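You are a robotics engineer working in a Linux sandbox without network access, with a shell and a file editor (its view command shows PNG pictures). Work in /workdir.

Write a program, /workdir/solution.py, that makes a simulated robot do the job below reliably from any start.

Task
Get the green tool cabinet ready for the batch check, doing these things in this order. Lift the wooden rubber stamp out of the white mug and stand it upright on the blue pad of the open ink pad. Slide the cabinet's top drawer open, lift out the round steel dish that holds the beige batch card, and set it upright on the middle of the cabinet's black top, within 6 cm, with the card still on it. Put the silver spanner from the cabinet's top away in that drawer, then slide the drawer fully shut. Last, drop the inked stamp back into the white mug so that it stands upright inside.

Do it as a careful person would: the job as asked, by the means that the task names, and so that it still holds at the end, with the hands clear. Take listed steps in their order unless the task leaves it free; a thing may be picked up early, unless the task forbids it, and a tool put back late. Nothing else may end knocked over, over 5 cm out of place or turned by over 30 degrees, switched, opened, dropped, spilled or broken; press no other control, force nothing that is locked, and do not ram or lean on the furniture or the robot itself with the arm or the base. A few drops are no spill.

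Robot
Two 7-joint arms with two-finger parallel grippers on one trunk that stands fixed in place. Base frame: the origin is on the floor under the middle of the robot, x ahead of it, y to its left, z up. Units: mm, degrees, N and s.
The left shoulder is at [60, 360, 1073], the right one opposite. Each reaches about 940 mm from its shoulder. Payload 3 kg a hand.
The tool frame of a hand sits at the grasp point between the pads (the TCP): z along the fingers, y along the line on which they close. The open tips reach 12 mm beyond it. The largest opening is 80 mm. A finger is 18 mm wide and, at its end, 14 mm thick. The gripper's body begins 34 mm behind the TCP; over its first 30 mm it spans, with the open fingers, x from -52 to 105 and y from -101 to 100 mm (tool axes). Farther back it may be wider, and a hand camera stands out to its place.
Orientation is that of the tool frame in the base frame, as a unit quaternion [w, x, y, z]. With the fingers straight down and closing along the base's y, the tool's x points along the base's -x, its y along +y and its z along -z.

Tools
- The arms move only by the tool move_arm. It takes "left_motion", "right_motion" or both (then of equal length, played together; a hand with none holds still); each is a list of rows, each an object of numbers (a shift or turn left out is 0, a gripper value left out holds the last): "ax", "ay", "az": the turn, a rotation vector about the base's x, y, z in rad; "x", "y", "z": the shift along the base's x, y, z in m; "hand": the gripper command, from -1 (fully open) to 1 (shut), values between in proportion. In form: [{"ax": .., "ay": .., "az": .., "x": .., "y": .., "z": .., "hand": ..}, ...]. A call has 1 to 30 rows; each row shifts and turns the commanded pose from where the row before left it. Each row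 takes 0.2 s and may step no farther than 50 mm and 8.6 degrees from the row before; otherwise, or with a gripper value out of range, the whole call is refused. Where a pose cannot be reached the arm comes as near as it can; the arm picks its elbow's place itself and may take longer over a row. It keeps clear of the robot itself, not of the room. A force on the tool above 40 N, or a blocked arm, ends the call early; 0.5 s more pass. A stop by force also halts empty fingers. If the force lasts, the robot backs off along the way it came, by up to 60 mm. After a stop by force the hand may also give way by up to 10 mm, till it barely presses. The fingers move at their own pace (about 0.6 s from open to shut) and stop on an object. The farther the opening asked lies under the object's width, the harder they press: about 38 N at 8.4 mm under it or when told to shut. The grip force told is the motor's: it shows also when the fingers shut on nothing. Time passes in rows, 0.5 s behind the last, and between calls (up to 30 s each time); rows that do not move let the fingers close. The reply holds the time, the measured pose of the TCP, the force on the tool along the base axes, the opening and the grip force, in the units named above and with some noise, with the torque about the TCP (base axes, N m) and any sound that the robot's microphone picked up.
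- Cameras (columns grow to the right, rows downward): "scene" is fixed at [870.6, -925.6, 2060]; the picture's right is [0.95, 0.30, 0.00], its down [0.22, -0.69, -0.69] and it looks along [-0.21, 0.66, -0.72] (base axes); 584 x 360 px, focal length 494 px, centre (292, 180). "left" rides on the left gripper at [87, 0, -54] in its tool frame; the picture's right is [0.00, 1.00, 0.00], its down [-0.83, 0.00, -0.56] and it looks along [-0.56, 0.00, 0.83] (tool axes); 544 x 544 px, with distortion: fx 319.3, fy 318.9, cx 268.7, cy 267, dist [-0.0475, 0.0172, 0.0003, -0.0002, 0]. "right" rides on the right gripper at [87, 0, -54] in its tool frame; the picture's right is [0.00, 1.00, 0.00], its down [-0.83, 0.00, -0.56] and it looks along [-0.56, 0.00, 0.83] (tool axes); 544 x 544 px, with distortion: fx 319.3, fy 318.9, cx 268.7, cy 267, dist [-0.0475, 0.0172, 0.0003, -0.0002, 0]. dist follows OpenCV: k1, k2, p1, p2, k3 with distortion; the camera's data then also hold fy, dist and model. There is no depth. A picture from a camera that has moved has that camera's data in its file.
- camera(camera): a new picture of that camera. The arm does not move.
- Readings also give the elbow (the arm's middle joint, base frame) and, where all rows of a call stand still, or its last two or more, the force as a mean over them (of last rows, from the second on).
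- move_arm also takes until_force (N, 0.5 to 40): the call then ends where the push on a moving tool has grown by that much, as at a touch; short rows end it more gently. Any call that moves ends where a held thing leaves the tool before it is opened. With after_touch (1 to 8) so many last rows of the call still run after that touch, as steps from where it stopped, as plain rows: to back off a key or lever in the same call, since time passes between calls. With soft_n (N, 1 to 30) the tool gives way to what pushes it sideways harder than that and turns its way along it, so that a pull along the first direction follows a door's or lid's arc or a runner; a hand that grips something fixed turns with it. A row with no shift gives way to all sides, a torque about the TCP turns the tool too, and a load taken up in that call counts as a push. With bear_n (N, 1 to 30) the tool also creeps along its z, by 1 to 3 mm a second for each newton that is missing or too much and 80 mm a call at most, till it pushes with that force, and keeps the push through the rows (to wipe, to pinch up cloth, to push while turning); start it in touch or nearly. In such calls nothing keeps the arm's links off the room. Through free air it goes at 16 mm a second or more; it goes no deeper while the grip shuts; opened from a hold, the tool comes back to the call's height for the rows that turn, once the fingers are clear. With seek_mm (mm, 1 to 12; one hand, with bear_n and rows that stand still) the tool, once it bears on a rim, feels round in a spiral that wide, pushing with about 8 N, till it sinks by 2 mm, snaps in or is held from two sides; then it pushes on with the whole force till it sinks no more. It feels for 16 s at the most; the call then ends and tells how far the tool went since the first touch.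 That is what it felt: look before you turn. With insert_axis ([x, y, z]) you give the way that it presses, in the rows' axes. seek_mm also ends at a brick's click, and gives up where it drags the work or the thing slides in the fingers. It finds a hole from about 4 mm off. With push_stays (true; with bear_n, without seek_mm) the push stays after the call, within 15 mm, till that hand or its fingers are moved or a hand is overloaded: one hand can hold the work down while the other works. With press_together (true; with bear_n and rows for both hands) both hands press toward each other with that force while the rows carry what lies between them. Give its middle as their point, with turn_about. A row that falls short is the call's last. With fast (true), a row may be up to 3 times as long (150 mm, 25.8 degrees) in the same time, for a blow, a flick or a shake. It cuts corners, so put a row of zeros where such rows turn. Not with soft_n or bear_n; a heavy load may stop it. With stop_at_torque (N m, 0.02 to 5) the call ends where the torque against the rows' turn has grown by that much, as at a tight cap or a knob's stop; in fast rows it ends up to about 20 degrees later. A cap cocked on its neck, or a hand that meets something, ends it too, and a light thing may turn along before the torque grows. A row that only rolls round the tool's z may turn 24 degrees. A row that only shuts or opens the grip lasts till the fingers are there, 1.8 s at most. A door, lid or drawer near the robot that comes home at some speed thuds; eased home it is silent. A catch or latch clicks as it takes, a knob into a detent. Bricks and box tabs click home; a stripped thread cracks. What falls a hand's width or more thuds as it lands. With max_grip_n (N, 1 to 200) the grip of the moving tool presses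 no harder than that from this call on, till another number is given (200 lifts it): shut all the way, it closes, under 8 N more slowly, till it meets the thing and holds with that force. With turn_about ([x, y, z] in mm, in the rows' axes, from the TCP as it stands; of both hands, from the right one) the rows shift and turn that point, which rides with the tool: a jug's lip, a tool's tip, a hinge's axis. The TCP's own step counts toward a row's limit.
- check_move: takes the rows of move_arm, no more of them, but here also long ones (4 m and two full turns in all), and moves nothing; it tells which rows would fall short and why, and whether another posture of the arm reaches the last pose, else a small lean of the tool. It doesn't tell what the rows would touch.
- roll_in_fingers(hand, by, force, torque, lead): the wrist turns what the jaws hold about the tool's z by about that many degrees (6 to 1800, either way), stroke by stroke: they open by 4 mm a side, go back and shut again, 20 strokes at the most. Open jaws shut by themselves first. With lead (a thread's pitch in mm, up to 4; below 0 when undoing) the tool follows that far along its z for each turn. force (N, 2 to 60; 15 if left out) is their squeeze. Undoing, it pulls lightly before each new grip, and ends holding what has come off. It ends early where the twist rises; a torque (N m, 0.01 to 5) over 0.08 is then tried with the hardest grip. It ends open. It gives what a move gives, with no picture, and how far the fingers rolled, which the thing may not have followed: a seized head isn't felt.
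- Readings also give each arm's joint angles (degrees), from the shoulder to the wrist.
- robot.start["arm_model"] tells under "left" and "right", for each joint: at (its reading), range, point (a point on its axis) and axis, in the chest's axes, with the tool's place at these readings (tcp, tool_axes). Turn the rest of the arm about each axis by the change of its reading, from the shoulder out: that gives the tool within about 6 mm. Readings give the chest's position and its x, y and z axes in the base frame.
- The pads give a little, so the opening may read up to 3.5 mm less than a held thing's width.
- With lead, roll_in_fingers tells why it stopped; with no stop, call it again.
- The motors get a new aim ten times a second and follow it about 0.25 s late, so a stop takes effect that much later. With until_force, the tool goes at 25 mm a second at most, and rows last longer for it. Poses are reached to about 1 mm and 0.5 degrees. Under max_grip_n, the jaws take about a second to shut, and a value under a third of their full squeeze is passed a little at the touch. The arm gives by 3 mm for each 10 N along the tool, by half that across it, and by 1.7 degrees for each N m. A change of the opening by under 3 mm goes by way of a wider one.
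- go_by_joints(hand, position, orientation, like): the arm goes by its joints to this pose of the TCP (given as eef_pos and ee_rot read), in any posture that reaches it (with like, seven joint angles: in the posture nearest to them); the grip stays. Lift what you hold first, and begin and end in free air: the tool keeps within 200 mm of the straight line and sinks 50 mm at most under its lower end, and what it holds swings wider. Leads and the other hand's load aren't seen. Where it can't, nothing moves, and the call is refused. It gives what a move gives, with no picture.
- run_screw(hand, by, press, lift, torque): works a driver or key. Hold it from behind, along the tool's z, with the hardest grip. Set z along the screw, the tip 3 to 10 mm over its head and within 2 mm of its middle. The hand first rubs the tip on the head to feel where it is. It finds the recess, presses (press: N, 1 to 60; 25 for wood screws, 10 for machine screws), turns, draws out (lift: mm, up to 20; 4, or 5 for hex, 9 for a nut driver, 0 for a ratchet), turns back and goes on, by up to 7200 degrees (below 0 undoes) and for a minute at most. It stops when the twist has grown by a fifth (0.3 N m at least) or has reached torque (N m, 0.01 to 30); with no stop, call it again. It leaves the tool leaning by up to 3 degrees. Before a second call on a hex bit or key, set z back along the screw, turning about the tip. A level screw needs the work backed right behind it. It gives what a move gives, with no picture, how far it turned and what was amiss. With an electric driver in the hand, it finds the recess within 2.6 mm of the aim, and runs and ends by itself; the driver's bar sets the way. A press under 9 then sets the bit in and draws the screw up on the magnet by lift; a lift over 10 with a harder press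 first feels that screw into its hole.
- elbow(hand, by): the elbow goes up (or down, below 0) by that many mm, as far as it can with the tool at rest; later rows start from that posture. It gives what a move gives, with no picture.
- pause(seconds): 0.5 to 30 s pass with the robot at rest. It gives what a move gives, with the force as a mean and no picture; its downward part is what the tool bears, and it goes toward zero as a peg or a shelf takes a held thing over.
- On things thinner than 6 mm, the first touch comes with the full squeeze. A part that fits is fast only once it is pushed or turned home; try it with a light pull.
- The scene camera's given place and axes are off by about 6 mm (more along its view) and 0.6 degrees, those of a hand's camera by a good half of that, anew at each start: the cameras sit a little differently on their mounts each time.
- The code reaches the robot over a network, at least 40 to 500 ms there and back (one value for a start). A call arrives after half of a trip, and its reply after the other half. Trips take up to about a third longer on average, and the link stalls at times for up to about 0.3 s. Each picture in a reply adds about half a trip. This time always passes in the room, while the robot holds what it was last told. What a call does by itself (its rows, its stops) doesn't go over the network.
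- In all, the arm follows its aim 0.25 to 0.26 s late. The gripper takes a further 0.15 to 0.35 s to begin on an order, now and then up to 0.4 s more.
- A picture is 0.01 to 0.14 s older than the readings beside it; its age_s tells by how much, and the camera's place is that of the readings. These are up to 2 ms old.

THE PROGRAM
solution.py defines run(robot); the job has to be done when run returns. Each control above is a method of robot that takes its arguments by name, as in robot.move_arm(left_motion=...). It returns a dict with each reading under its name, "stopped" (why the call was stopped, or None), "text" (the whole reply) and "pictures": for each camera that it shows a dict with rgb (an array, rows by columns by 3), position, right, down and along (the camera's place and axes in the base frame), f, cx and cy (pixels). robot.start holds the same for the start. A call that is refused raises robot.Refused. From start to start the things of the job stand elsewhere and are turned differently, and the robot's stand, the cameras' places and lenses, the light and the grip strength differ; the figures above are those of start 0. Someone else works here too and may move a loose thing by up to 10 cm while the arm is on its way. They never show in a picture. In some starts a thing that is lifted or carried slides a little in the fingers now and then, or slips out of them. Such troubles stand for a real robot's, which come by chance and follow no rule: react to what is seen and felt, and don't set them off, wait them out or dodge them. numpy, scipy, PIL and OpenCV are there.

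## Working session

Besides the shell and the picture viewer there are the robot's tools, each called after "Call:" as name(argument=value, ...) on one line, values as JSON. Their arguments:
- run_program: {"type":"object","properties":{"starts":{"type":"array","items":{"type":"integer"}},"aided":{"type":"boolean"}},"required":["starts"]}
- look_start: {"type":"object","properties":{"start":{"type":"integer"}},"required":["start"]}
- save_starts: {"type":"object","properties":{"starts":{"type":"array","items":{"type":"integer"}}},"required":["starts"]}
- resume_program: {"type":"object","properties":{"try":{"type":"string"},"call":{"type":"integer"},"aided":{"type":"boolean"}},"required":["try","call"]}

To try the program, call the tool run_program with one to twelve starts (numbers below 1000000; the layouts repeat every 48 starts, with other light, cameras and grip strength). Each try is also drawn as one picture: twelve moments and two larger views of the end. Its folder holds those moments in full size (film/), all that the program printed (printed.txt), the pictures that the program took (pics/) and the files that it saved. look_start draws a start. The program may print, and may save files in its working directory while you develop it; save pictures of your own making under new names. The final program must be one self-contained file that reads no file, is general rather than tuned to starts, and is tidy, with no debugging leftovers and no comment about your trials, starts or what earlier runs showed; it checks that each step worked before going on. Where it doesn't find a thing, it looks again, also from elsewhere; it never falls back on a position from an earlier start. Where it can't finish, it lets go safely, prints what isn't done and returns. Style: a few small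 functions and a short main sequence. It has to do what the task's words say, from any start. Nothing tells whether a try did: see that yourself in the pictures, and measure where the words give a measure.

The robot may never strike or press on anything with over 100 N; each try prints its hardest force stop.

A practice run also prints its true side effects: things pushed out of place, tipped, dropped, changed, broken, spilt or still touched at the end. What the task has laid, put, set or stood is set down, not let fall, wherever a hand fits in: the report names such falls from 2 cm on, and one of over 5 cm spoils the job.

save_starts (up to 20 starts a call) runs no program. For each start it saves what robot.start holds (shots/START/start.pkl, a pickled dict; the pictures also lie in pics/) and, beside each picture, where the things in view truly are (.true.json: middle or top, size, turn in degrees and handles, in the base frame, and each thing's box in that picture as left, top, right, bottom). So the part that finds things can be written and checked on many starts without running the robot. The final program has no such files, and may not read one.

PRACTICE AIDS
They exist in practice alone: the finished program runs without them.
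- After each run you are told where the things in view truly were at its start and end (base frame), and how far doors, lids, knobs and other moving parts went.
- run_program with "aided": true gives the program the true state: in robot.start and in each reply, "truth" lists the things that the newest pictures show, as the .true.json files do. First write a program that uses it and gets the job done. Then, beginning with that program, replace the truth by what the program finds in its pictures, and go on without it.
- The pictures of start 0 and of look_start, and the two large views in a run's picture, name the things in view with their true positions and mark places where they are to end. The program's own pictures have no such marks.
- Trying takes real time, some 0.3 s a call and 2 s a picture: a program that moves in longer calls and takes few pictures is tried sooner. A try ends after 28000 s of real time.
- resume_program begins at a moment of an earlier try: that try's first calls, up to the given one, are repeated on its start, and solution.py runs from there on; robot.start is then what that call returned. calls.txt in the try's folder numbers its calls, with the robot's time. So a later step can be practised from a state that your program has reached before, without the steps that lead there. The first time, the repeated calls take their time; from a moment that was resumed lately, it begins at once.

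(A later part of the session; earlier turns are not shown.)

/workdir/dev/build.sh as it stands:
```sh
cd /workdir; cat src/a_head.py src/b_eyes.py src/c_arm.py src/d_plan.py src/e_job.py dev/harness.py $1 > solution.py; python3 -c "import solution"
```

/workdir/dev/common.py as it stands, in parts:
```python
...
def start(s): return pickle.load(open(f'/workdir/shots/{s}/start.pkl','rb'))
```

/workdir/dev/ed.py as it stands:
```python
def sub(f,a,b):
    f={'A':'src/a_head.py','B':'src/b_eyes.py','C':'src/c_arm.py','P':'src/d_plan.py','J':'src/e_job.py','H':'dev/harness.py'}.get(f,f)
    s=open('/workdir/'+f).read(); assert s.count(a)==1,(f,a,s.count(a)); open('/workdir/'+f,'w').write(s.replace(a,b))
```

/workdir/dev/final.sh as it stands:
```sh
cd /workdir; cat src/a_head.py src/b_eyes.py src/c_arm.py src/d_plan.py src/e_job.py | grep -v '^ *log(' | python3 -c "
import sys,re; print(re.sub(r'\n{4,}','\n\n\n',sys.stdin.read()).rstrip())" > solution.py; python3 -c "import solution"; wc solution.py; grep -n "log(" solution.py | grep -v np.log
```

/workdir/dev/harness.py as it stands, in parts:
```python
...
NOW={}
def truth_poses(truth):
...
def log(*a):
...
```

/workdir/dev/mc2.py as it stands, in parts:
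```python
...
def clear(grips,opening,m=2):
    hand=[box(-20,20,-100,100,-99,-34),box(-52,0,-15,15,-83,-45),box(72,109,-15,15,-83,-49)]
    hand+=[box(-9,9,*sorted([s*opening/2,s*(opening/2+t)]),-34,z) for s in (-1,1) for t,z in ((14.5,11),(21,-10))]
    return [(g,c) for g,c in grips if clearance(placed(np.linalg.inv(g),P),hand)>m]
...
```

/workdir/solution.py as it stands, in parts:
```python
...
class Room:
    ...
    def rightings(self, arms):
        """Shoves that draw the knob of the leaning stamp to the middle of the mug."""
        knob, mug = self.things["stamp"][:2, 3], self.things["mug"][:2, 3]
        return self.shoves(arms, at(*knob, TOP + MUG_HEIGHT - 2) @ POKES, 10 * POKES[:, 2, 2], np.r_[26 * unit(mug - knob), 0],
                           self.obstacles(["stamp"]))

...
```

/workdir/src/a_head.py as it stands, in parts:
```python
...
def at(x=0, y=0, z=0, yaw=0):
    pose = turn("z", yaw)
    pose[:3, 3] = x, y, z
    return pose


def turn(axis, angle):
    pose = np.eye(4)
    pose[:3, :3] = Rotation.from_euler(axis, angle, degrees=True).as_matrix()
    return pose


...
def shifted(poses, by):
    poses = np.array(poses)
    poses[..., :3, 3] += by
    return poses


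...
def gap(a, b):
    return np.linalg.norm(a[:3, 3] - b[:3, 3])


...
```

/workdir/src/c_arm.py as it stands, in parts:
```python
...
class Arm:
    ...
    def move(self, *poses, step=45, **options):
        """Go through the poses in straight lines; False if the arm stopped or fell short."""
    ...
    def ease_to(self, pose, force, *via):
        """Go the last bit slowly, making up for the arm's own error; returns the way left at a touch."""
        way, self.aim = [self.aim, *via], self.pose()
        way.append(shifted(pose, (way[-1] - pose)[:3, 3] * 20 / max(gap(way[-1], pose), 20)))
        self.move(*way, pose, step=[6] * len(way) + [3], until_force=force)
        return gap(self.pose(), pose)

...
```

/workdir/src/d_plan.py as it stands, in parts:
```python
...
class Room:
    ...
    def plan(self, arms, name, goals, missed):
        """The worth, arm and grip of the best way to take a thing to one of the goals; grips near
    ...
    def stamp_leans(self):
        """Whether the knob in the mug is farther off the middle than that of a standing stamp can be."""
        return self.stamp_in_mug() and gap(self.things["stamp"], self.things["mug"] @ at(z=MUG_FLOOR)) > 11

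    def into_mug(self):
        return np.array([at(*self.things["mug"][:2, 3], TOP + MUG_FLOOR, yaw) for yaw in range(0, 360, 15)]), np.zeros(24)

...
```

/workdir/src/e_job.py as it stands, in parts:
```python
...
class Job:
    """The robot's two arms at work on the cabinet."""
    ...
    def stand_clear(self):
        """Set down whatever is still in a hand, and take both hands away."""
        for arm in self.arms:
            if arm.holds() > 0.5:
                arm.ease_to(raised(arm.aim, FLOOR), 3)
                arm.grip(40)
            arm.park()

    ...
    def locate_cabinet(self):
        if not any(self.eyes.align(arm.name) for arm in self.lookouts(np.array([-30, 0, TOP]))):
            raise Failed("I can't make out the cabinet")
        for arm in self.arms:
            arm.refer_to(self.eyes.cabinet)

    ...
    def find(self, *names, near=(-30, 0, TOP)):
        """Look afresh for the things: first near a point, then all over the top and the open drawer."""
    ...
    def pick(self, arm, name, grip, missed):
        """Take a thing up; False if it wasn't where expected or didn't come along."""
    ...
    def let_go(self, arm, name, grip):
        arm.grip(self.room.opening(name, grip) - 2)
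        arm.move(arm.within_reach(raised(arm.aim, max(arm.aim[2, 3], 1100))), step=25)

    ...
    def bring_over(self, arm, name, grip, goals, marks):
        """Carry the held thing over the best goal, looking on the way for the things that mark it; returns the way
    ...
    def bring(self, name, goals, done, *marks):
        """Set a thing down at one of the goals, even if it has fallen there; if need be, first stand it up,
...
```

View /tmp/o.png

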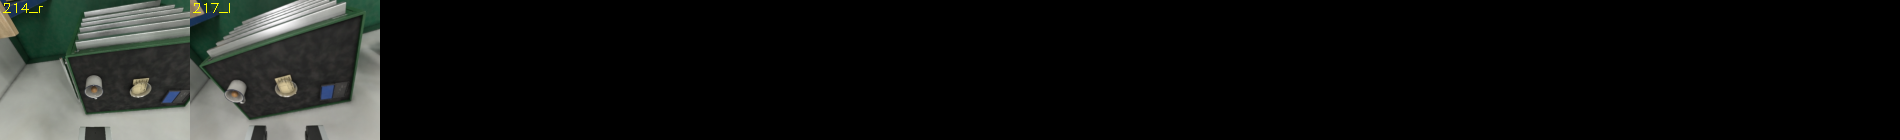

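```bash
cd /workdir && cat > dev/leantest.py <<'EOF'

# ---- dev: let the stamp fall askew into the mug, then see whether the program rights it
def _run(robot):
    job=Job(robot); room=job.room; job.locate_cabinet(); job.find("mug","stamp","pad","spanner")
    rng=np.random.default_rng(int(abs(robot.start['left_eef_pos'][0])*10)); C=np.linalg.inv(job.eyes.cabinet); out=[]
    def state():
        T={**NOW['truth'],**truth_poses(robot._r.camera(camera='scene')['truth'])}; return {k:(C@v[0],v[1]) for k,v in T.items()}
    for trial in range(6):
        worth,arm,grip=room.plan(job.arms,'stamp',room.into_mug(),[])
        if not job.pick(arm,'stamp',grip,[]): out.append('nopick'); job.bring('stamp',room.into_mug,room.stamp_in_mug,'mug'); continue
        over=job.bring_over(arm,'stamp',grip,room.into_mug,('mug',))
        if not over: out.append('lost'); job.let_go(arm,'stamp',grip); job.find('mug','stamp'); job.bring('stamp',room.into_mug,room.stamp_in_mug,'mug'); continue
        (goal,_,near,above,view),grip=over
        place=goal@np.linalg.inv(grip); s=rng.choice([-1,1]); tilt=rng.uniform(17,23)
        askew=lambda z: place@at(0,s*3,z)@turn('x',s*tilt)@grip
        arm.move(above,near,step=25); arm.ease_to(shifted(goal,[0,0,45]),3); arm.ease_to(askew(45),4); arm.ease_to(askew(26),3)
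        job.let_go(arm,'stamp',grip); log('plan TEST',trial)
        try:
            job.find('mug','stamp',near=place[:3,3]); a=state(); leans=room.stamp_leans()
            job.bring('stamp',room.into_mug,room.stamp_in_mug,'mug'); b=state()
            out.append('t%d%s>t%d/%.0f'%(a['stamp'][1],'L'*bool(leans),b['stamp'][1],gap(a['mug'][0],b['mug'][0])))
        except Failed as why: out.append('FAILED %s t%d'%(why,state()['stamp'][1])); break
    print(*out); job.stand_clear()
EOF
sh dev/build.sh dev/leantest.py
```

```text
(no output)
```

Call:
run_program(starts=[0,2,7,10,19,24,36,40], aided=true)

```text
start 0: the program ran to its end; ended at 187 s after 105 calls; force stops 0; side effects: none; picture: runs/077_start0/film.png
truly, at the start (base frame, mm): rubber stamp middle [875.0, -45.0, 1003.0], turned 45.0 degrees; ink pad top [627.0, 349.0, 974.0], turned -160.0 degrees; top tool cabinet drawer middle [685.0, 49.0, 872.0], slid to 0.0 (shut 0.0, open 375.0); tool cabinet top top [755.0, 119.0, 960.0], turned -45.0 degrees; spanner middle [742.0, -94.0, 964.0], turned -62.0 degrees; enamel mug middle [885.0, -34.0, 1000.0], turned 45.0 degrees
truly, at the end (base frame, mm): rubber stamp middle [859.0, -31.0, 1003.0], turned 39.0 degrees; ink pad top [627.0, 349.0, 974.0], turned -160.0 degrees; top tool cabinet drawer middle [685.0, 49.0, 872.0], slid to 0.0 (shut 0.0, open 375.0); tool cabinet top top [755.0, 119.0, 960.0], turned -45.0 degrees; spanner middle [742.0, -94.0, 964.0], turned -62.0 degrees; enamel mug middle [874.0, -26.0, 1000.0], turned 36.0 degrees
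truly, parts that move: top tool cabinet drawer slides from 0 (shut) to 375 (open) mm: 0 at the start, 0 to 0 on the way, 0 at the end; second tool cabinet drawer slides from 0 (shut) to 375 (open) mm: 0 at the start, 0 to 0 on the way, 0 at the end; third tool cabinet drawer slides from 0 (shut) to 375 (open) mm: 0 at the start, 0 to 0 on the way, 0 at the end
t0>t0/0 t0>t0/0 nopick nopick nopick nopick

start 2: the program ran to its end; ended at 166 s after 104 calls; force stops 0; side effects: none; picture: runs/077_start2/film.png
truly, at the start (base frame, mm): rubber stamp middle [761.0, -200.0, 1003.0], turned 0.0 degrees; ink pad top [918.0, 220.0, 974.0], turned 60.0 degrees; top tool cabinet drawer middle [769.0, 0.0, 872.0], slid to 0.0 (shut 0.0, open 375.0); tool cabinet top top [868.0, 0.0, 960.0], turned -90.0 degrees; spanner middle [711.0, 13.0, 964.0], turned 127.0 degrees; enamel mug middle [776.0, -200.0, 1000.0], turned 0.0 degrees
truly, at the end (base frame, mm): rubber stamp middle [759.0, -204.0, 1003.0], turned -4.0 degrees; ink pad top [918.0, 220.0, 974.0], turned 60.0 degrees; top tool cabinet drawer middle [769.0, 0.0, 872.0], slid to 0.0 (shut 0.0, open 375.0); tool cabinet top top [868.0, 0.0, 960.0], turned -90.0 degrees; spanner middle [711.0, 13.0, 964.0], turned 127.0 degrees; enamel mug middle [774.0, -202.0, 1000.0], turned -8.0 degrees; rubber mallet middle [420.0, -778.0, 929.0], turned 85.0 degrees
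truly, parts that move: top tool cabinet drawer slides from 0 (shut) to 375 (open) mm: 0 at the start, 0 to 0 on the way, 0 at the end; second tool cabinet drawer slides from 0 (shut) to 375 (open) mm: 0 at the start, 0 to 0 on the way, 0 at the end; third tool cabinet drawer slides from 0 (shut) to 375 (open) mm: 0 at the start, 0 to 0 on the way, 0 at the end
t0>t0/0 t0>t0/0 nopick nopick nopick nopick

start 7: the program ran to its end; ended at 226 s after 146 calls; force stops 0; side effects: none; picture: runs/077_start7/film.png
truly, at the start (base frame, mm): rubber stamp middle [850.0, -68.0, 1003.0], turned 0.0 degrees; ink pad top [880.0, 235.0, 974.0], turned -24.0 degrees; top tool cabinet drawer middle [819.0, 50.0, 872.0], slid to 0.0 (shut 0.0, open 375.0); tool cabinet top top [918.0, 50.0, 960.0], turned -90.0 degrees; spanner middle [748.0, 164.0, 964.0], turned 78.0 degrees; enamel mug middle [865.0, -68.0, 1000.0], turned 0.0 degrees
truly, at the end (base frame, mm): rubber stamp middle [848.0, -91.0, 1003.0], turned -66.0 degrees; ink pad top [880.0, 235.0, 974.0], turned -24.0 degrees; top tool cabinet drawer middle [819.0, 50.0, 872.0], slid to 0.0 (shut 0.0, open 375.0); tool cabinet top top [918.0, 50.0, 960.0], turned -90.0 degrees; spanner middle [748.0, 164.0, 964.0], turned 78.0 degrees; enamel mug middle [863.0, -91.0, 1000.0], turned 0.0 degrees; rubber mallet middle [470.0, -728.0, 929.0], turned 85.0 degrees
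truly, parts that move: top tool cabinet drawer slides from 0 (shut) to 375 (open) mm: 0 at the start, 0 to 0 on the way, 0 at the end; second tool cabinet drawer slides from 0 (shut) to 375 (open) mm: 0 at the start, 0 to 0 on the way, 0 at the end; third tool cabinet drawer slides from 0 (shut) to 375 (open) mm: 0 at the start, 0 to 0 on the way, 0 at the end
t0>t0/0 t0>t0/0 t0>t0/0 t0>t0/0 t0>t0/0 nopick

start 10: the program ran to its end; ended at 190 s after 111 calls; force stops 0; side effects: none; picture: runs/077_start10/film.png
truly, at the start (base frame, mm): rubber stamp middle [717.0, 414.0, 1003.0], turned 45.0 degrees; ink pad top [433.0, 681.0, 974.0], turned -144.0 degrees; top tool cabinet drawer middle [579.0, 509.0, 872.0], slid to 0.0 (shut 0.0, open 375.0); tool cabinet top top [649.0, 578.0, 960.0], turned -45.0 degrees; spanner middle [529.0, 438.0, 964.0], turned 134.0 degrees; enamel mug middle [728.0, 425.0, 1000.0], turned 45.0 degrees; ink pad middle [454.0, 652.0, 968.0], turned -144.0 degrees
truly, at the end (base frame, mm): rubber stamp middle [716.0, 407.0, 1003.0], turned 40.0 degrees; ink pad top [433.0, 681.0, 974.0], turned -144.0 degrees; top tool cabinet drawer middle [579.0, 509.0, 872.0], slid to 0.0 (shut 0.0, open 375.0); tool cabinet top top [649.0, 578.0, 960.0], turned -45.0 degrees; spanner middle [529.0, 438.0, 964.0], turned 134.0 degrees; enamel mug middle [726.0, 418.0, 1000.0], turned 36.0 degrees; ink pad middle [454.0, 652.0, 968.0], turned -144.0 degrees; green sole unit middle [458.0, -670.0, 921.0], turned 135.0 degrees
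truly, parts that move: top tool cabinet drawer slides from 0 (shut) to 375 (open) mm: 0 at the start, 0 to 0 on the way, 0 at the end; second tool cabinet drawer slides from 0 (shut) to 375 (open) mm: 0 at the start, 0 to 0 on the way, 0 at the end; third tool cabinet drawer slides from 0 (shut) to 375 (open) mm: 0 at the start, 0 to 0 on the way, 0 at the end
t0>t0/0 nopick nopick nopick t0>t0/0 t0>t0/0

start 19: the program ran to its end; ended at 285 s after 150 calls; force stops 0; side effects: none; picture: runs/077_start19/film.png
truly, at the start (base frame, mm): rubber stamp middle [791.0, 340.0, 1003.0], turned 45.0 degrees; ink pad top [705.0, 738.0, 974.0], turned 117.0 degrees; top tool cabinet drawer middle [685.0, 402.0, 872.0], slid to 0.0 (shut 0.0, open 375.0); tool cabinet top top [755.0, 472.0, 960.0], turned -45.0 degrees; spanner middle [668.0, 527.0, 964.0], turned 41.0 degrees; enamel mug middle [802.0, 351.0, 1000.0], turned 45.0 degrees
truly, at the end (base frame, mm): rubber stamp middle [771.0, 353.0, 1003.0], turned 46.0 degrees; ink pad top [705.0, 738.0, 974.0], turned 117.0 degrees; top tool cabinet drawer middle [685.0, 402.0, 872.0], slid to 0.0 (shut 0.0, open 375.0); tool cabinet top top [755.0, 472.0, 960.0], turned -45.0 degrees; spanner middle [668.0, 527.0, 964.0], turned 41.0 degrees; enamel mug middle [785.0, 361.0, 1000.0], turned 37.0 degrees
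truly, parts that move: top tool cabinet drawer slides from 0 (shut) to 375 (open) mm: 0 at the start, 0 to 0 on the way, 0 at the end; second tool cabinet drawer slides from 0 (shut) to 375 (open) mm: 0 at the start, 0 to 0 on the way, 0 at the end; third tool cabinet drawer slides from 0 (shut) to 375 (open) mm: 0 at the start, 0 to 0 on the way, 0 at the end; fourth tool cabinet drawer slides from 0 (shut) to 375 (open) mm: 0 at the start, 0 to 0 on the way, 0 at the end
t0>t0/0 t0>t0/0 t0>t0/0 t0>t0/0 t0>t0/0 t0>t0/0

start 24: the program ran to its end; ended at 277 s after 150 calls; force stops 0; side effects: none; picture: runs/077_start24/film.png
truly, at the start (base frame, mm): rubber stamp middle [875.0, -97.0, 1003.0], turned 45.0 degrees; ink pad top [692.0, 338.0, 974.0], turned 38.0 degrees; top tool cabinet drawer middle [685.0, 49.0, 872.0], slid to 0.0 (shut 0.0, open 375.0); tool cabinet top top [755.0, 119.0, 960.0], turned -45.0 degrees; spanner middle [581.0, 113.0, 964.0], turned 60.0 degrees; enamel mug middle [885.0, -86.0, 1000.0], turned 45.0 degrees; ink pad middle [670.0, 367.0, 968.0], turned 38.0 degrees
truly, at the end (base frame, mm): rubber stamp middle [874.0, -102.0, 1003.0], turned -23.0 degrees; ink pad top [692.0, 338.0, 974.0], turned 38.0 degrees; top tool cabinet drawer middle [685.0, 49.0, 872.0], slid to 0.0 (shut 0.0, open 375.0); tool cabinet top top [755.0, 119.0, 960.0], turned -45.0 degrees; spanner middle [581.0, 113.0, 964.0], turned 60.0 degrees; enamel mug middle [887.0, -87.0, 1000.0], turned 42.0 degrees
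truly, parts that move: top tool cabinet drawer slides from 0 (shut) to 375 (open) mm: 0 at the start, 0 to 0 on the way, 0 at the end; second tool cabinet drawer slides from 0 (shut) to 375 (open) mm: 0 at the start, 0 to 0 on the way, 0 at the end; third tool cabinet drawer slides from 0 (shut) to 375 (open) mm: 0 at the start, 0 to 0 on the way, 0 at the end
t0>t0/0 t0>t0/0 t0>t0/0 nopick t0>t0/0 t0>t0/0

start 36: the program ran to its end; ended at 159 s after 100 calls; force stops 0; side effects: none; picture: runs/077_start36/film.png
truly, at the start (base frame, mm): rubber stamp middle [800.0, -221.0, 1003.0], turned 0.0 degrees; ink pad top [837.0, 35.0, 974.0], turned -44.0 degrees; top tool cabinet drawer middle [769.0, -100.0, 872.0], slid to 0.0 (shut 0.0, open 375.0); tool cabinet top top [868.0, -100.0, 960.0], turned -90.0 degrees; spanner middle [694.0, -119.0, 964.0], turned 96.0 degrees; enamel mug middle [815.0, -221.0, 1000.0], turned 0.0 degrees
truly, at the end (base frame, mm): rubber stamp middle [799.0, -228.0, 1003.0], turned -7.0 degrees; ink pad top [837.0, 35.0, 974.0], turned -44.0 degrees; top tool cabinet drawer middle [769.0, -100.0, 872.0], slid to 0.0 (shut 0.0, open 375.0); tool cabinet top top [868.0, -100.0, 960.0], turned -90.0 degrees; spanner middle [694.0, -119.0, 964.0], turned 96.0 degrees; enamel mug middle [815.0, -224.0, 1000.0], turned -6.0 degrees
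truly, parts that move: top tool cabinet drawer slides from 0 (shut) to 375 (open) mm: 0 at the start, 0 to 0 on the way, 0 at the end; second tool cabinet drawer slides from 0 (shut) to 375 (open) mm: 0 at the start, 0 to 0 on the way, 0 at the end; third tool cabinet drawer slides from 0 (shut) to 375 (open) mm: 0 at the start, 0 to 0 on the way, 0 at the end
t0>t0/0 t0>t0/0 nopick nopick nopick nopick

start 40: the program crashed; ended at 45 s after 25 calls; force stops 0; side effects: none; picture: runs/077_start40/film.png
truly, at the start (base frame, mm): rubber stamp middle [955.0, -177.0, 1003.0], turned 45.0 degrees; ink pad top [876.0, 142.0, 974.0], turned 49.0 degrees; top tool cabinet drawer middle [756.0, -92.0, 872.0], slid to 0.0 (shut 0.0, open 375.0); tool cabinet top top [826.0, -23.0, 960.0], turned -45.0 degrees; spanner middle [600.0, 16.0, 964.0], turned 21.0 degrees; enamel mug middle [965.0, -166.0, 1000.0], turned 45.0 degrees
truly, at the end (base frame, mm): rubber stamp middle [981.0, -57.0, 976.0], turned 18.0 degrees; ink pad top [876.0, 142.0, 974.0], turned 49.0 degrees; top tool cabinet drawer middle [756.0, -92.0, 872.0], slid to 0.0 (shut 0.0, open 375.0); tool cabinet top top [826.0, -23.0, 960.0], turned -45.0 degrees; spanner middle [600.0, 16.0, 964.0], turned 21.0 degrees; enamel mug middle [969.0, -167.0, 1000.0], turned 38.0 degrees
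truly, parts that move: top tool cabinet drawer slides from 0 (shut) to 375 (open) mm: 0 at the start, 0 to 0 on the way, 0 at the end; second tool cabinet drawer slides from 0 (shut) to 375 (open) mm: 0 at the start, 0 to 0 on the way, 0 at the end; third tool cabinet drawer slides from 0 (shut) to 375 (open) mm: 0 at the start, 0 to 0 on the way, 0 at the end
Traceback (most recent call last):
  File "solution.py", line 1463, in run
    try: _run(Spy(robot))
         ~~~~^^^^^^^^^^^^
  File "solution.py", line 1476, in _run
    if not over: out.append('lost'); job.let_go(arm,'stamp',grip); job.find('mug','stamp'); job.bring('stamp',room.into_mug,room.stamp_in_mug,'mug'); continue
                                                                                            ~~~~~~~~~^^^^^^^^^^^^^^^^^^^^^^^^^^^^^^^^^^^^^^^^^^^^^^^
  File "solution.py", line 1260, in bring
    raise Failed(f"I can't get the {name} to its place")
<run_path>.Failed: I can't get the stamp to its place
```

```bash
cd /workdir && grep -v "see pad\|see spanner" runs/077_start2/log.txt | tail -42 | cut -c1-200; echo ======; grep -v "see pad\|see spanner" runs/077_start40/log.txt | tail -32 | cut -c1-200
```

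```text
   see stamp! 1.18 [-111 -202  964] y0 err [ 1.7 -0.3 -0. ]
#71 120.7 R move 5  [-112.1 -201.3 1057.8] F [1 0 0] w 38.3 q [14 32 -1 75  0 73 12]
#72 122.2 R move 9 4 [-110.  -204.  1051.8] F [0 0 2] w 38.2 q [13 32 -1 75  0 72 12] stopped in row 4 (right hand): touch
#73 123.7 R move 1  [-110.2 -203.3 1051.9] F [ 0  0 -1] w 36.3 q [13 32 -1 75  0 72 12]
#74 124.7 R move 2  [-110.5 -201.5 1100.8] F [ 0  0 -2] w 36.3 q [13 32 -1 69  0 79 13]
#75 125.9 R move 3  [-117.7 -205.9 1220.4] F [-1  0  1] w 36.3 q [ 13  38  -1  40   0 101  12]
#76 128.2 R go_b 0  [-339.6 -202.7 1370.2] F [0 1 1] w 36.3 q [ 18 -11   2  88  -2  94  19]
#77 camera right
   see mug 0.59 [-108 -198  960] y-7 err [ 4.5 -0.8 -0. ]
   see stamp! 0.95 [-108 -202  964] y0 err [ 3.1 -0.1 -0. ]
#78 131.4 R move 1  [-339.1 -202.6 1370.1] F [0 0 0] w 38.2 q [ 18 -10   2  88  -2  94  19]
#79 133.6 R go_b 0  [-119.7 -204.6 1219.8] F [ 0 -1  0] w 38.2 q [ 13  38   0  41   0 101  12]
#80 134.8 R move 2  [-109.  -200.2 1138.9] F [1 0 0] w 38.2 q [13 33  0 61  0 86 12]
#81 camera right
   see mug 0.60 [-112 -198  960] y-6 err [ 1.  -1.1 -0. ]
   see stamp! 1.18 [-110 -202  964] y0 err [ 1.1  0.1 -0. ]
#82 137.5 R move 5  [-110.9 -201.6 1056.1] F [ 0 -1  1] w 38.2 q [13 32  0 75  0 73 12]
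#83 139.2 R move 9 4 [-110.2 -202.6 1051. ] F [-1  1  1] w 38.2 q [13 32  0 75  0 73 13] stopped in row 5 (right hand): touch
#84 140.6 R move 1  [-110.4 -202.4 1051.1] F [0 0 0] w 36.3 q [13 32  0 75  0 73 13]
#85 141.7 R move 2  [-109.7 -202.6 1100.3] F [ 0  1 -1] w 36.3 q [13 32  0 68  0 80 13]
#86 142.9 R move 3  [-122.  -203.6 1218.6] F [0 0 0] w 36.3 q [ 13  36   0  44   0 100  13]
#87 145.1 R go_b 0  [-338.4 -202.3 1369.8] F [0 1 0] w 36.3 q [ 17 -10   2  88  -2  94  19]
#88 camera right
   see mug 0.60 [-108 -200  960] y-7 err [ 3.8 -0.7 -0. ]
   see stamp! 0.92 [-108 -204  964] y0 err [ 3.5 -0.7 -0. ]
#89 148.7 R move 1  [-338.4 -202.4 1370.1] F [-1  0  0] w 38.4 q [ 17 -10   2  88  -2  94  19]
#90 151.0 R go_b 0  [-120.3 -206.5 1220.5] F [ 0 -1  1] w 38.4 q [ 12  38   0  41   0 101  13]
#91 152.2 R move 2  [-107.9 -203.1 1138.1] F [ 1  0 -1] w 38.4 q [12 33  1 61  0 86 13]
#92 camera right
   see mug 0.59 [-112 -200  960] y-7 err [ 0.1 -1.1 -0. ]
   see stamp! 1.17 [-110 -204  964] y0 err [ 1.2 -0.9 -0. ]
#93 154.9 R move 5  [-110.3 -204.7 1057.6] F [ 0 -1  1] w 38.4 q [12 32  1 75  0 73 13]
#94 156.5 R move 9 4 [-109.6 -205.  1051.8] F [0 1 1] w 38.1 q [12 32  1 75  0 73 13] stopped in row 5 (right hand): touch
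#95 158.0 R move 1  [-109.8 -204.2 1051.5] F [0 0 0] w 35.9 q [12 32  1 75  0 73 13]
#96 159.0 R move 2  [-110.9 -203.4 1102.1] F [0 0 0] w 35.9 q [12 32  1 69  0 79 13]
#97 160.4 R move 3  [-121.1 -206.1 1220.7] F [1 0 0] w 35.9 q [ 12  37   1  42   0 101  13]
#98 162.5 R go_b 0  [-337.7 -203.8 1369.7] F [0 1 0] w 35.9 q [ 16 -10   3  88  -2  94  19]
#99 camera right
   see mug 0.60 [-108 -201  960] y-7 err [ 3.6 -0.9 -0. ]
   see stamp! 0.96 [-108 -205  964] y0 err [ 3.3 -1.  -0. ]
#100 165.9 R go_b 0  [-376.7 -562.8 1349.6] F [0 0 0] w 35.9 q [-24  -9  -1  87   0 102   0]
cpu 23.679769783
======
   see stamp! 0.85 [ -19 -200  964] y0 err [-3.8 -1.1 -0. ]
#6 12.1 R move 1  [-265.7    3.2 1370.4] F [0 0 1] w 38.2 q [  7  10   8  62   3 100 -29]
#7 14.7 R go_b 0  [ -72.5 -146.5 1220.1] F [ 0 -1  1] w 38.2 q [ -3  33  23  70 -38  36  34]
#8 16.0 R move 2  [ -70.6 -146.2 1141.6] F [1 0 0] w 38.2 q [ -1  35  18  77 -43  26  41]
#9 camera right
   see mug 0.46 [ -16 -196  960] y-1 err [-0.2  2.2 -0. ]
   see stamp! 1.18 [ -16 -198  964] y0 err [-1.1  0.7 -0. ]
#10 20.1 R move 8  [ -18.6 -198.2 1059.8] F [0 0 0] w 38.2 q [  4  58  16  50 -40  30  34]
#11 22.9 R move 9 4 [ -15.5 -195.7 1039.8] F [0 0 1] w 38.2 q [  4  60  15  49 -40  28  35] stopped in row 9 (right hand): touch
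#12 24.8 R move 1  [ -15.5 -195.7 1039.8] F [0 0 0] w 33.6 q [  4  60  15  49 -40  28  35]
#13 26.8 R move 4 4 [ -16.5 -197.1 1037.9] F [0 0 0] w 33.6 q [  4  60  15  49 -40  28  35] stopped in row 4 (right hand): touch
#14 28.2 R move 1  [ -16.5 -197.1 1037.9] F [ 0 -1  0] w 29.8 q [  4  60  15  49 -40  28  35]
#15 30.4 R move 7  [ -16.5 -196.7 1123.8] F [ 0  0 -1] w 28.6 q [  5  58  18  41 -36  38  28]
#16 camera right
   held stamp! 0.91 [ -18 -194 1048] y-3 err [-1.7  2.2 -0.6]
#17 33.6 R move 5  [  -5.3  -68.3 1141.7] F [1 0 0] w 28.6 q [ 10  39  14  70 -42  30  43]
#18 camera right
   held stamp! 0.92 [  -6  -68 1065] y1 err [-0.6  0.8 -1.1]
   see mug! 0.30 [ -16 -193  960] y-2 err [ 1.1  4.2 -0. ]
#19 36.5 R move 4  [  -1.6  -70.5 1211.2] F [ 0 -1 -2] w 28.6 q [ 11  40  16  59 -38  40  36]
#20 camera right
   held stamp! 0.92 [  -5  -70 1136] y0 err [-1.2  0.4 -1.3]
   see mug! 0.26 [ -18 -194  960] y-1 err [-1.  3. -0.]
#21 39.4 R move 4  [ -30.9  -73.3 1282.2] F [0 0 0] w 0.1 q [  0  35  28  60 -25  42  11] heard: thud, thud
#22 40.8 R move 1  [ -31.1  -73.4 1282.7] F [0 0 0] w 35.9 q [  0  35  28  60 -25  42  12]
#23 41.8 R move 1  [ -31.1  -73.4 1282.7] F [0 0 0] w 35.9 q [  0  35  28  60 -25  42  12]
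#24 44.2 R go_b 0  [-266.3    3.  1370.3] F [ 0  0 -1] w 35.9 q [  9  10   5  63   4  99 -30]
#25 camera right
   see mug! 0.62 [ -16 -202  960] y-6 err [-1.8 -2.6 -0. ]
   see stamp! 0.61 [  55 -164  976] y148 t89 err [-14.9   2.9  -0. ] WRONG true [  70 -167  976] y-26 t90 tilt 89
plan stamp -inf None False None
cpu 12.369453006
```

```bash
cd /workdir && cat dev/offl.py | head -30; python - <<'EOF'
import sys; sys.path.insert(0,'dev')
from ed import sub
f='dev/leantest.py'
sub(f,"for trial in range(6):","missed=[]\n    for trial in range(8):")
sub(f,"room.into_mug(),[])","room.into_mug(),missed)")
sub(f,"job.pick(arm,'stamp',grip,[])","job.pick(arm,'stamp',grip,missed)")
sub(f,"over=job.bring_over(arm,'stamp',grip,room.into_mug,('mug',))","missed.clear(); over=job.bring_over(arm,'stamp',grip,room.into_mug,())")
sub(f,"askew=lambda z: place@at(0,s*3,z)","off=rng.uniform(6,9); along=rng.uniform(-3,3); askew=lambda z: place@at(along,s*off,z)")
sub(f,"rng.uniform(17,23)","rng.uniform(21,27)")
EOF
sh dev/build.sh dev/leantest.py
```

```text
import sys; sys.path.insert(0,'/workdir'); sys.path.insert(0,'/workdir/dev')
import numpy as np, common
import solution as S
S.log=lambda *a:None
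class R: pass
def job(s):
    r=R(); r.start=common.start(s); T=common.truth(s)
    top=T['tool cabinet top']; C=S.at(*top['top'][:2],0,top['yaw']+90)
    j=S.Job.__new__(S.Job); j.robot=r; j.room=S.Room(); j.arms=[S.Arm(r,n,C) for n in ('left','right')]
    j.room.things={n:np.linalg.inv(C)@p for n,(p,_) in S.truth_poses(T.values()).items()}
    return j
if __name__=='__main__':
  for s in range(48):
    j=job(s); room=j.room; T=room.things
    if len(T)<4: print(s,'missing',list(T)); continue
    w=j.widest(); mug=T['mug'][:3,3]
    d=min(np.hypot(*(mug-a.shoulder)[:2]) for a in j.arms)
    take=max(room.ease(a,'stamp',T['stamp'][None],S.KINDS['stamp'].grips).max() for a in j.arms)
    T['stamp']=T['pad'].copy(); put=max(room.ease(a,'stamp',T['stamp'][None],S.KINDS['stamp'].grips).max() for a in j.arms)
    mid=room.on_middle()[1]
    T['dish']=S.at(z=960); room.drawer=w
    p=room.plan(j.arms,'spanner',room.into_drawer(),[])
    lean=np.degrees(np.arccos(-p[2][2,2])) if p[1] else -1
    print(s,'widest %d mug %d take %.0f pad %.0f mid %.0f'%(w,d,take,put,mid.min()),'spanner',T['spanner'][:2,3].round(),round(S.yaw_of(T['spanner'])),'worth %.0f'%p[0],p[1] and p[1].name,'lean %.0f'%lean, p[1] and round(p[2][0,3]))
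```

Call:
run_program(starts=[0,2,10,19,24,36], aided=true)

```text
start 0: the program ran to its end; ended at 329 s after 187 calls; force stops 0; side effects: none; picture: runs/078_start0/film.png
truly, at the start (base frame, mm): rubber stamp middle [875.0, -45.0, 1003.0], turned 45.0 degrees; ink pad top [627.0, 349.0, 974.0], turned -160.0 degrees; top tool cabinet drawer middle [685.0, 49.0, 872.0], slid to 0.0 (shut 0.0, open 375.0); tool cabinet top top [755.0, 119.0, 960.0], turned -45.0 degrees; spanner middle [742.0, -94.0, 964.0], turned -62.0 degrees; enamel mug middle [885.0, -34.0, 1000.0], turned 45.0 degrees
truly, at the end (base frame, mm): rubber stamp middle [875.0, -35.0, 1003.0], turned 47.0 degrees; ink pad top [627.0, 349.0, 974.0], turned -160.0 degrees; top tool cabinet drawer middle [685.0, 49.0, 872.0], slid to 0.0 (shut 0.0, open 375.0); tool cabinet top top [755.0, 119.0, 960.0], turned -45.0 degrees; spanner middle [742.0, -94.0, 964.0], turned -62.0 degrees; enamel mug middle [881.0, -20.0, 1000.0], turned 51.0 degrees
truly, parts that move: top tool cabinet drawer slides from 0 (shut) to 375 (open) mm: 0 at the start, 0 to 0 on the way, 0 at the end; second tool cabinet drawer slides from 0 (shut) to 375 (open) mm: 0 at the start, 0 to 0 on the way, 0 at the end; third tool cabinet drawer slides from 0 (shut) to 375 (open) mm: 0 at the start, 0 to 0 on the way, 0 at the end
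t0>t0/0 t0>t0/0 t0>t0/0 t0>t0/0 t0>t0/0 t0>t0/0 t0>t0/0 t0>t0/0

start 2: the program ran to its end; ended at 236 s after 145 calls; force stops 0; side effects: none; picture: runs/078_start2/film.png
truly, at the start (base frame, mm): rubber stamp middle [761.0, -200.0, 1003.0], turned 0.0 degrees; ink pad top [918.0, 220.0, 974.0], turned 60.0 degrees; top tool cabinet drawer middle [769.0, 0.0, 872.0], slid to 0.0 (shut 0.0, open 375.0); tool cabinet top top [868.0, 0.0, 960.0], turned -90.0 degrees; spanner middle [711.0, 13.0, 964.0], turned 127.0 degrees; enamel mug middle [776.0, -200.0, 1000.0], turned 0.0 degrees
truly, at the end (base frame, mm): rubber stamp middle [764.0, -201.0, 1003.0], turned -1.0 degrees; ink pad top [918.0, 220.0, 974.0], turned 60.0 degrees; top tool cabinet drawer middle [769.0, 0.0, 872.0], slid to 0.0 (shut 0.0, open 375.0); tool cabinet top top [868.0, 0.0, 960.0], turned -90.0 degrees; spanner middle [711.0, 13.0, 964.0], turned 127.0 degrees; enamel mug middle [778.0, -198.0, 1000.0], turned -8.0 degrees; rubber mallet middle [420.0, -778.0, 929.0], turned 85.0 degrees
truly, parts that move: top tool cabinet drawer slides from 0 (shut) to 375 (open) mm: 0 at the start, 0 to 0 on the way, 0 at the end; second tool cabinet drawer slides from 0 (shut) to 375 (open) mm: 0 at the start, 0 to 0 on the way, 0 at the end; third tool cabinet drawer slides from 0 (shut) to 375 (open) mm: 0 at the start, 0 to 0 on the way, 0 at the end
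t0>t0/0 t0>t0/0 t0>t0/0 t0>t0/0 t0>t0/0 nopick nopick nopick

start 10: the program ran to its end; ended at 242 s after 132 calls; force stops 0; side effects: none; picture: runs/078_start10/film.png
truly, at the start (base frame, mm): rubber stamp middle [717.0, 414.0, 1003.0], turned 45.0 degrees; ink pad top [433.0, 681.0, 974.0], turned -144.0 degrees; top tool cabinet drawer middle [579.0, 509.0, 872.0], slid to 0.0 (shut 0.0, open 375.0); tool cabinet top top [649.0, 578.0, 960.0], turned -45.0 degrees; spanner middle [529.0, 438.0, 964.0], turned 134.0 degrees; enamel mug middle [728.0, 425.0, 1000.0], turned 45.0 degrees; ink pad middle [454.0, 652.0, 968.0], turned -144.0 degrees
truly, at the end (base frame, mm): rubber stamp middle [713.0, 421.0, 1003.0], turned 44.0 degrees; ink pad top [433.0, 681.0, 974.0], turned -144.0 degrees; top tool cabinet drawer middle [579.0, 509.0, 872.0], slid to 0.0 (shut 0.0, open 375.0); tool cabinet top top [649.0, 578.0, 960.0], turned -45.0 degrees; spanner middle [529.0, 438.0, 964.0], turned 134.0 degrees; enamel mug middle [720.0, 436.0, 1000.0], turned 52.0 degrees; ink pad middle [454.0, 652.0, 968.0], turned -144.0 degrees; green sole unit middle [458.0, -670.0, 921.0], turned 135.0 degrees
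truly, parts that move: top tool cabinet drawer slides from 0 (shut) to 375 (open) mm: 0 at the start, 0 to 0 on the way, 0 at the end; second tool cabinet drawer slides from 0 (shut) to 375 (open) mm: 0 at the start, 0 to 0 on the way, 0 at the end; third tool cabinet drawer slides from 0 (shut) to 375 (open) mm: 0 at the start, 0 to 0 on the way, 0 at the end
nopick t0>t0/0 nopick t0>t0/0 t0>t0/0 nopick t0>t0/0 nopick

start 19: the program ran to its end; ended at 271 s after 132 calls; force stops 0; side effects: none; picture: runs/078_start19/film.png
truly, at the start (base frame, mm): rubber stamp middle [791.0, 340.0, 1003.0], turned 45.0 degrees; ink pad top [705.0, 738.0, 974.0], turned 117.0 degrees; top tool cabinet drawer middle [685.0, 402.0, 872.0], slid to 0.0 (shut 0.0, open 375.0); tool cabinet top top [755.0, 472.0, 960.0], turned -45.0 degrees; spanner middle [668.0, 527.0, 964.0], turned 41.0 degrees; enamel mug middle [802.0, 351.0, 1000.0], turned 45.0 degrees
truly, at the end (base frame, mm): rubber stamp middle [755.0, 367.0, 1003.0], turned 50.0 degrees; ink pad top [705.0, 738.0, 974.0], turned 117.0 degrees; top tool cabinet drawer middle [685.0, 402.0, 872.0], slid to 0.0 (shut 0.0, open 375.0); tool cabinet top top [755.0, 472.0, 960.0], turned -45.0 degrees; spanner middle [668.0, 527.0, 964.0], turned 41.0 degrees; enamel mug middle [763.0, 379.0, 1000.0], turned 36.0 degrees
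truly, parts that move: top tool cabinet drawer slides from 0 (shut) to 375 (open) mm: 0 at the start, 0 to 0 on the way, 0 at the end; second tool cabinet drawer slides from 0 (shut) to 375 (open) mm: 0 at the start, 0 to 0 on the way, 0 at the end; third tool cabinet drawer slides from 0 (shut) to 375 (open) mm: 0 at the start, 0 to 0 on the way, 0 at the end; fourth tool cabinet drawer slides from 0 (shut) to 375 (open) mm: 0 at the start, 0 to 0 on the way, 0 at the end
t0>t0/0 t0>t0/0 nopick nopick nopick t0>t0/0 nopick t0>t0/0

start 24: the program ran to its end; ended at 303 s after 165 calls; force stops 0; side effects: none; picture: runs/078_start24/film.png
truly, at the start (base frame, mm): rubber stamp middle [875.0, -97.0, 1003.0], turned 45.0 degrees; ink pad top [692.0, 338.0, 974.0], turned 38.0 degrees; top tool cabinet drawer middle [685.0, 49.0, 872.0], slid to 0.0 (shut 0.0, open 375.0); tool cabinet top top [755.0, 119.0, 960.0], turned -45.0 degrees; spanner middle [581.0, 113.0, 964.0], turned 60.0 degrees; enamel mug middle [885.0, -86.0, 1000.0], turned 45.0 degrees; ink pad middle [670.0, 367.0, 968.0], turned 38.0 degrees
truly, at the end (base frame, mm): rubber stamp middle [895.0, -107.0, 1003.0], turned 11.0 degrees; ink pad top [692.0, 338.0, 974.0], turned 38.0 degrees; top tool cabinet drawer middle [685.0, 49.0, 872.0], slid to 0.0 (shut 0.0, open 375.0); tool cabinet top top [755.0, 119.0, 960.0], turned -45.0 degrees; spanner middle [581.0, 113.0, 964.0], turned 60.0 degrees; enamel mug middle [905.0, -93.0, 1000.0], turned 44.0 degrees
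truly, parts that move: top tool cabinet drawer slides from 0 (shut) to 375 (open) mm: 0 at the start, 0 to 0 on the way, 0 at the end; second tool cabinet drawer slides from 0 (shut) to 375 (open) mm: 0 at the start, 0 to 0 on the way, 0 at the end; third tool cabinet drawer slides from 0 (shut) to 375 (open) mm: 0 at the start, 0 to 0 on the way, 0 at the end
nopick t0>t0/0 t0>t0/0 t0>t0/0 t0>t0/0 t0>t0/0 nopick t0>t0/0

start 36: the program ran to its end; ended at 258 s after 161 calls; force stops 0; side effects: none; picture: runs/078_start36/film.png
truly, at the start (base frame, mm): rubber stamp middle [800.0, -221.0, 1003.0], turned 0.0 degrees; ink pad top [837.0, 35.0, 974.0], turned -44.0 degrees; top tool cabinet drawer middle [769.0, -100.0, 872.0], slid to 0.0 (shut 0.0, open 375.0); tool cabinet top top [868.0, -100.0, 960.0], turned -90.0 degrees; spanner middle [694.0, -119.0, 964.0], turned 96.0 degrees; enamel mug middle [815.0, -221.0, 1000.0], turned 0.0 degrees
truly, at the end (base frame, mm): rubber stamp middle [792.0, -239.0, 1003.0], turned 0.0 degrees; ink pad top [837.0, 35.0, 974.0], turned -44.0 degrees; top tool cabinet drawer middle [769.0, -100.0, 872.0], slid to 0.0 (shut 0.0, open 375.0); tool cabinet top top [868.0, -100.0, 960.0], turned -90.0 degrees; spanner middle [694.0, -119.0, 964.0], turned 96.0 degrees; enamel mug middle [806.0, -233.0, 1000.0], turned 8.0 degrees
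truly, parts that move: top tool cabinet drawer slides from 0 (shut) to 375 (open) mm: 0 at the start, 0 to 0 on the way, 0 at the end; second tool cabinet drawer slides from 0 (shut) to 375 (open) mm: 0 at the start, 0 to 0 on the way, 0 at the end; third tool cabinet drawer slides from 0 (shut) to 375 (open) mm: 0 at the start, 0 to 0 on the way, 0 at the end
t0>t0/0 nopick t0>t0/0 t0>t0/0 t0>t0/0 t0>t0/0 t0>t0/0 t0>t0/0
```

```bash
cd /workdir; cat > /tmp/rr.py <<'EOF'
import sys; sys.path.insert(0,'/workdir/dev')
from offl import *
bad=[]
for s in range(48):
    j=job(s); room=j.room; T=room.things
    if 'mug' not in T: print(s,'no mug in truth'); continue
    T['dish']=S.at(z=960); T.pop('spanner',None); w=[]
    for a in range(0,360,45):
        T['stamp']=S.at(*T['mug'][:2,3],964)@S.at(19*np.cos(np.radians(a)),19*np.sin(np.radians(a)))
        assert room.stamp_leans()
        r=room.rightings(j.arms); w.append(r[0][0] if r else -1)
    if min(w)<10: bad.append((s,np.round(w)))
print('layouts with a poor or missing stroke:',bad)
EOF
python /tmp/rr.py; sh dev/final.sh; diff dev/pure_v6.py solution.py
```

```text
layouts with a poor or missing stroke: [(40, array([-1., 15., 15., 12., 13., 17.,  8., -1.]))]
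 1379  9397 73269 solution.py
431c431
<             yield at(z=TOP + MUG_FLOOR), visible & mouth, over(things["mug"], 15, 15), 1.15
---
>             yield at(z=TOP + MUG_FLOOR), visible & mouth, over(things["mug"], 24, 24), 1.15
917a918,921
>     def stamp_leans(self):
>         """Whether the knob in the mug is farther off the middle than that of a standing stamp can be."""
>         return self.stamp_in_mug() and gap(self.things["stamp"], self.things["mug"] @ at(z=MUG_FLOOR)) > 11
> 
951a956,961
>     def rightings(self, arms):
>         """Shoves that draw the knob of the leaning stamp to the middle of the mug."""
>         knob, mug = self.things["stamp"][:2, 3], self.things["mug"][:2, 3]
>         return self.shoves(arms, at(*knob, TOP + MUG_HEIGHT - 2) @ POKES, 10 * POKES[:, 2, 2], np.r_[26 * unit(mug - knob), 0],
>                            self.obstacles(["stamp"]))
> 
1207a1218,1228
>     def right_stamp(self):
>         """If the stamp leans in the mug, and still does at a second look, press on its knob and draw it upright."""
>         for strokes in range(5):
>             if not self.room.stamp_leans():
>                 return
>             if strokes:
>                 self.shove(self.room.rightings(self.arms), press=True)
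>             self.find("mug", "stamp", near=self.room.things["mug"][:3, 3])
>         if self.room.stamp_leans():
>             raise Failed("the stamp leans in the mug")
> 
1212a1234,1235
>             if name == "stamp":
>                 self.right_stamp()
```

```bash
cd /workdir && cp solution.py dev/pure_v7.py && rm -rf src_bak10 && cp -r src src_bak10 && ls -la dev/pure_v7.py
```

```text
-rw-r--r-- 1 agent agent 73269 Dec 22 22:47 dev/pure_v7.py
```

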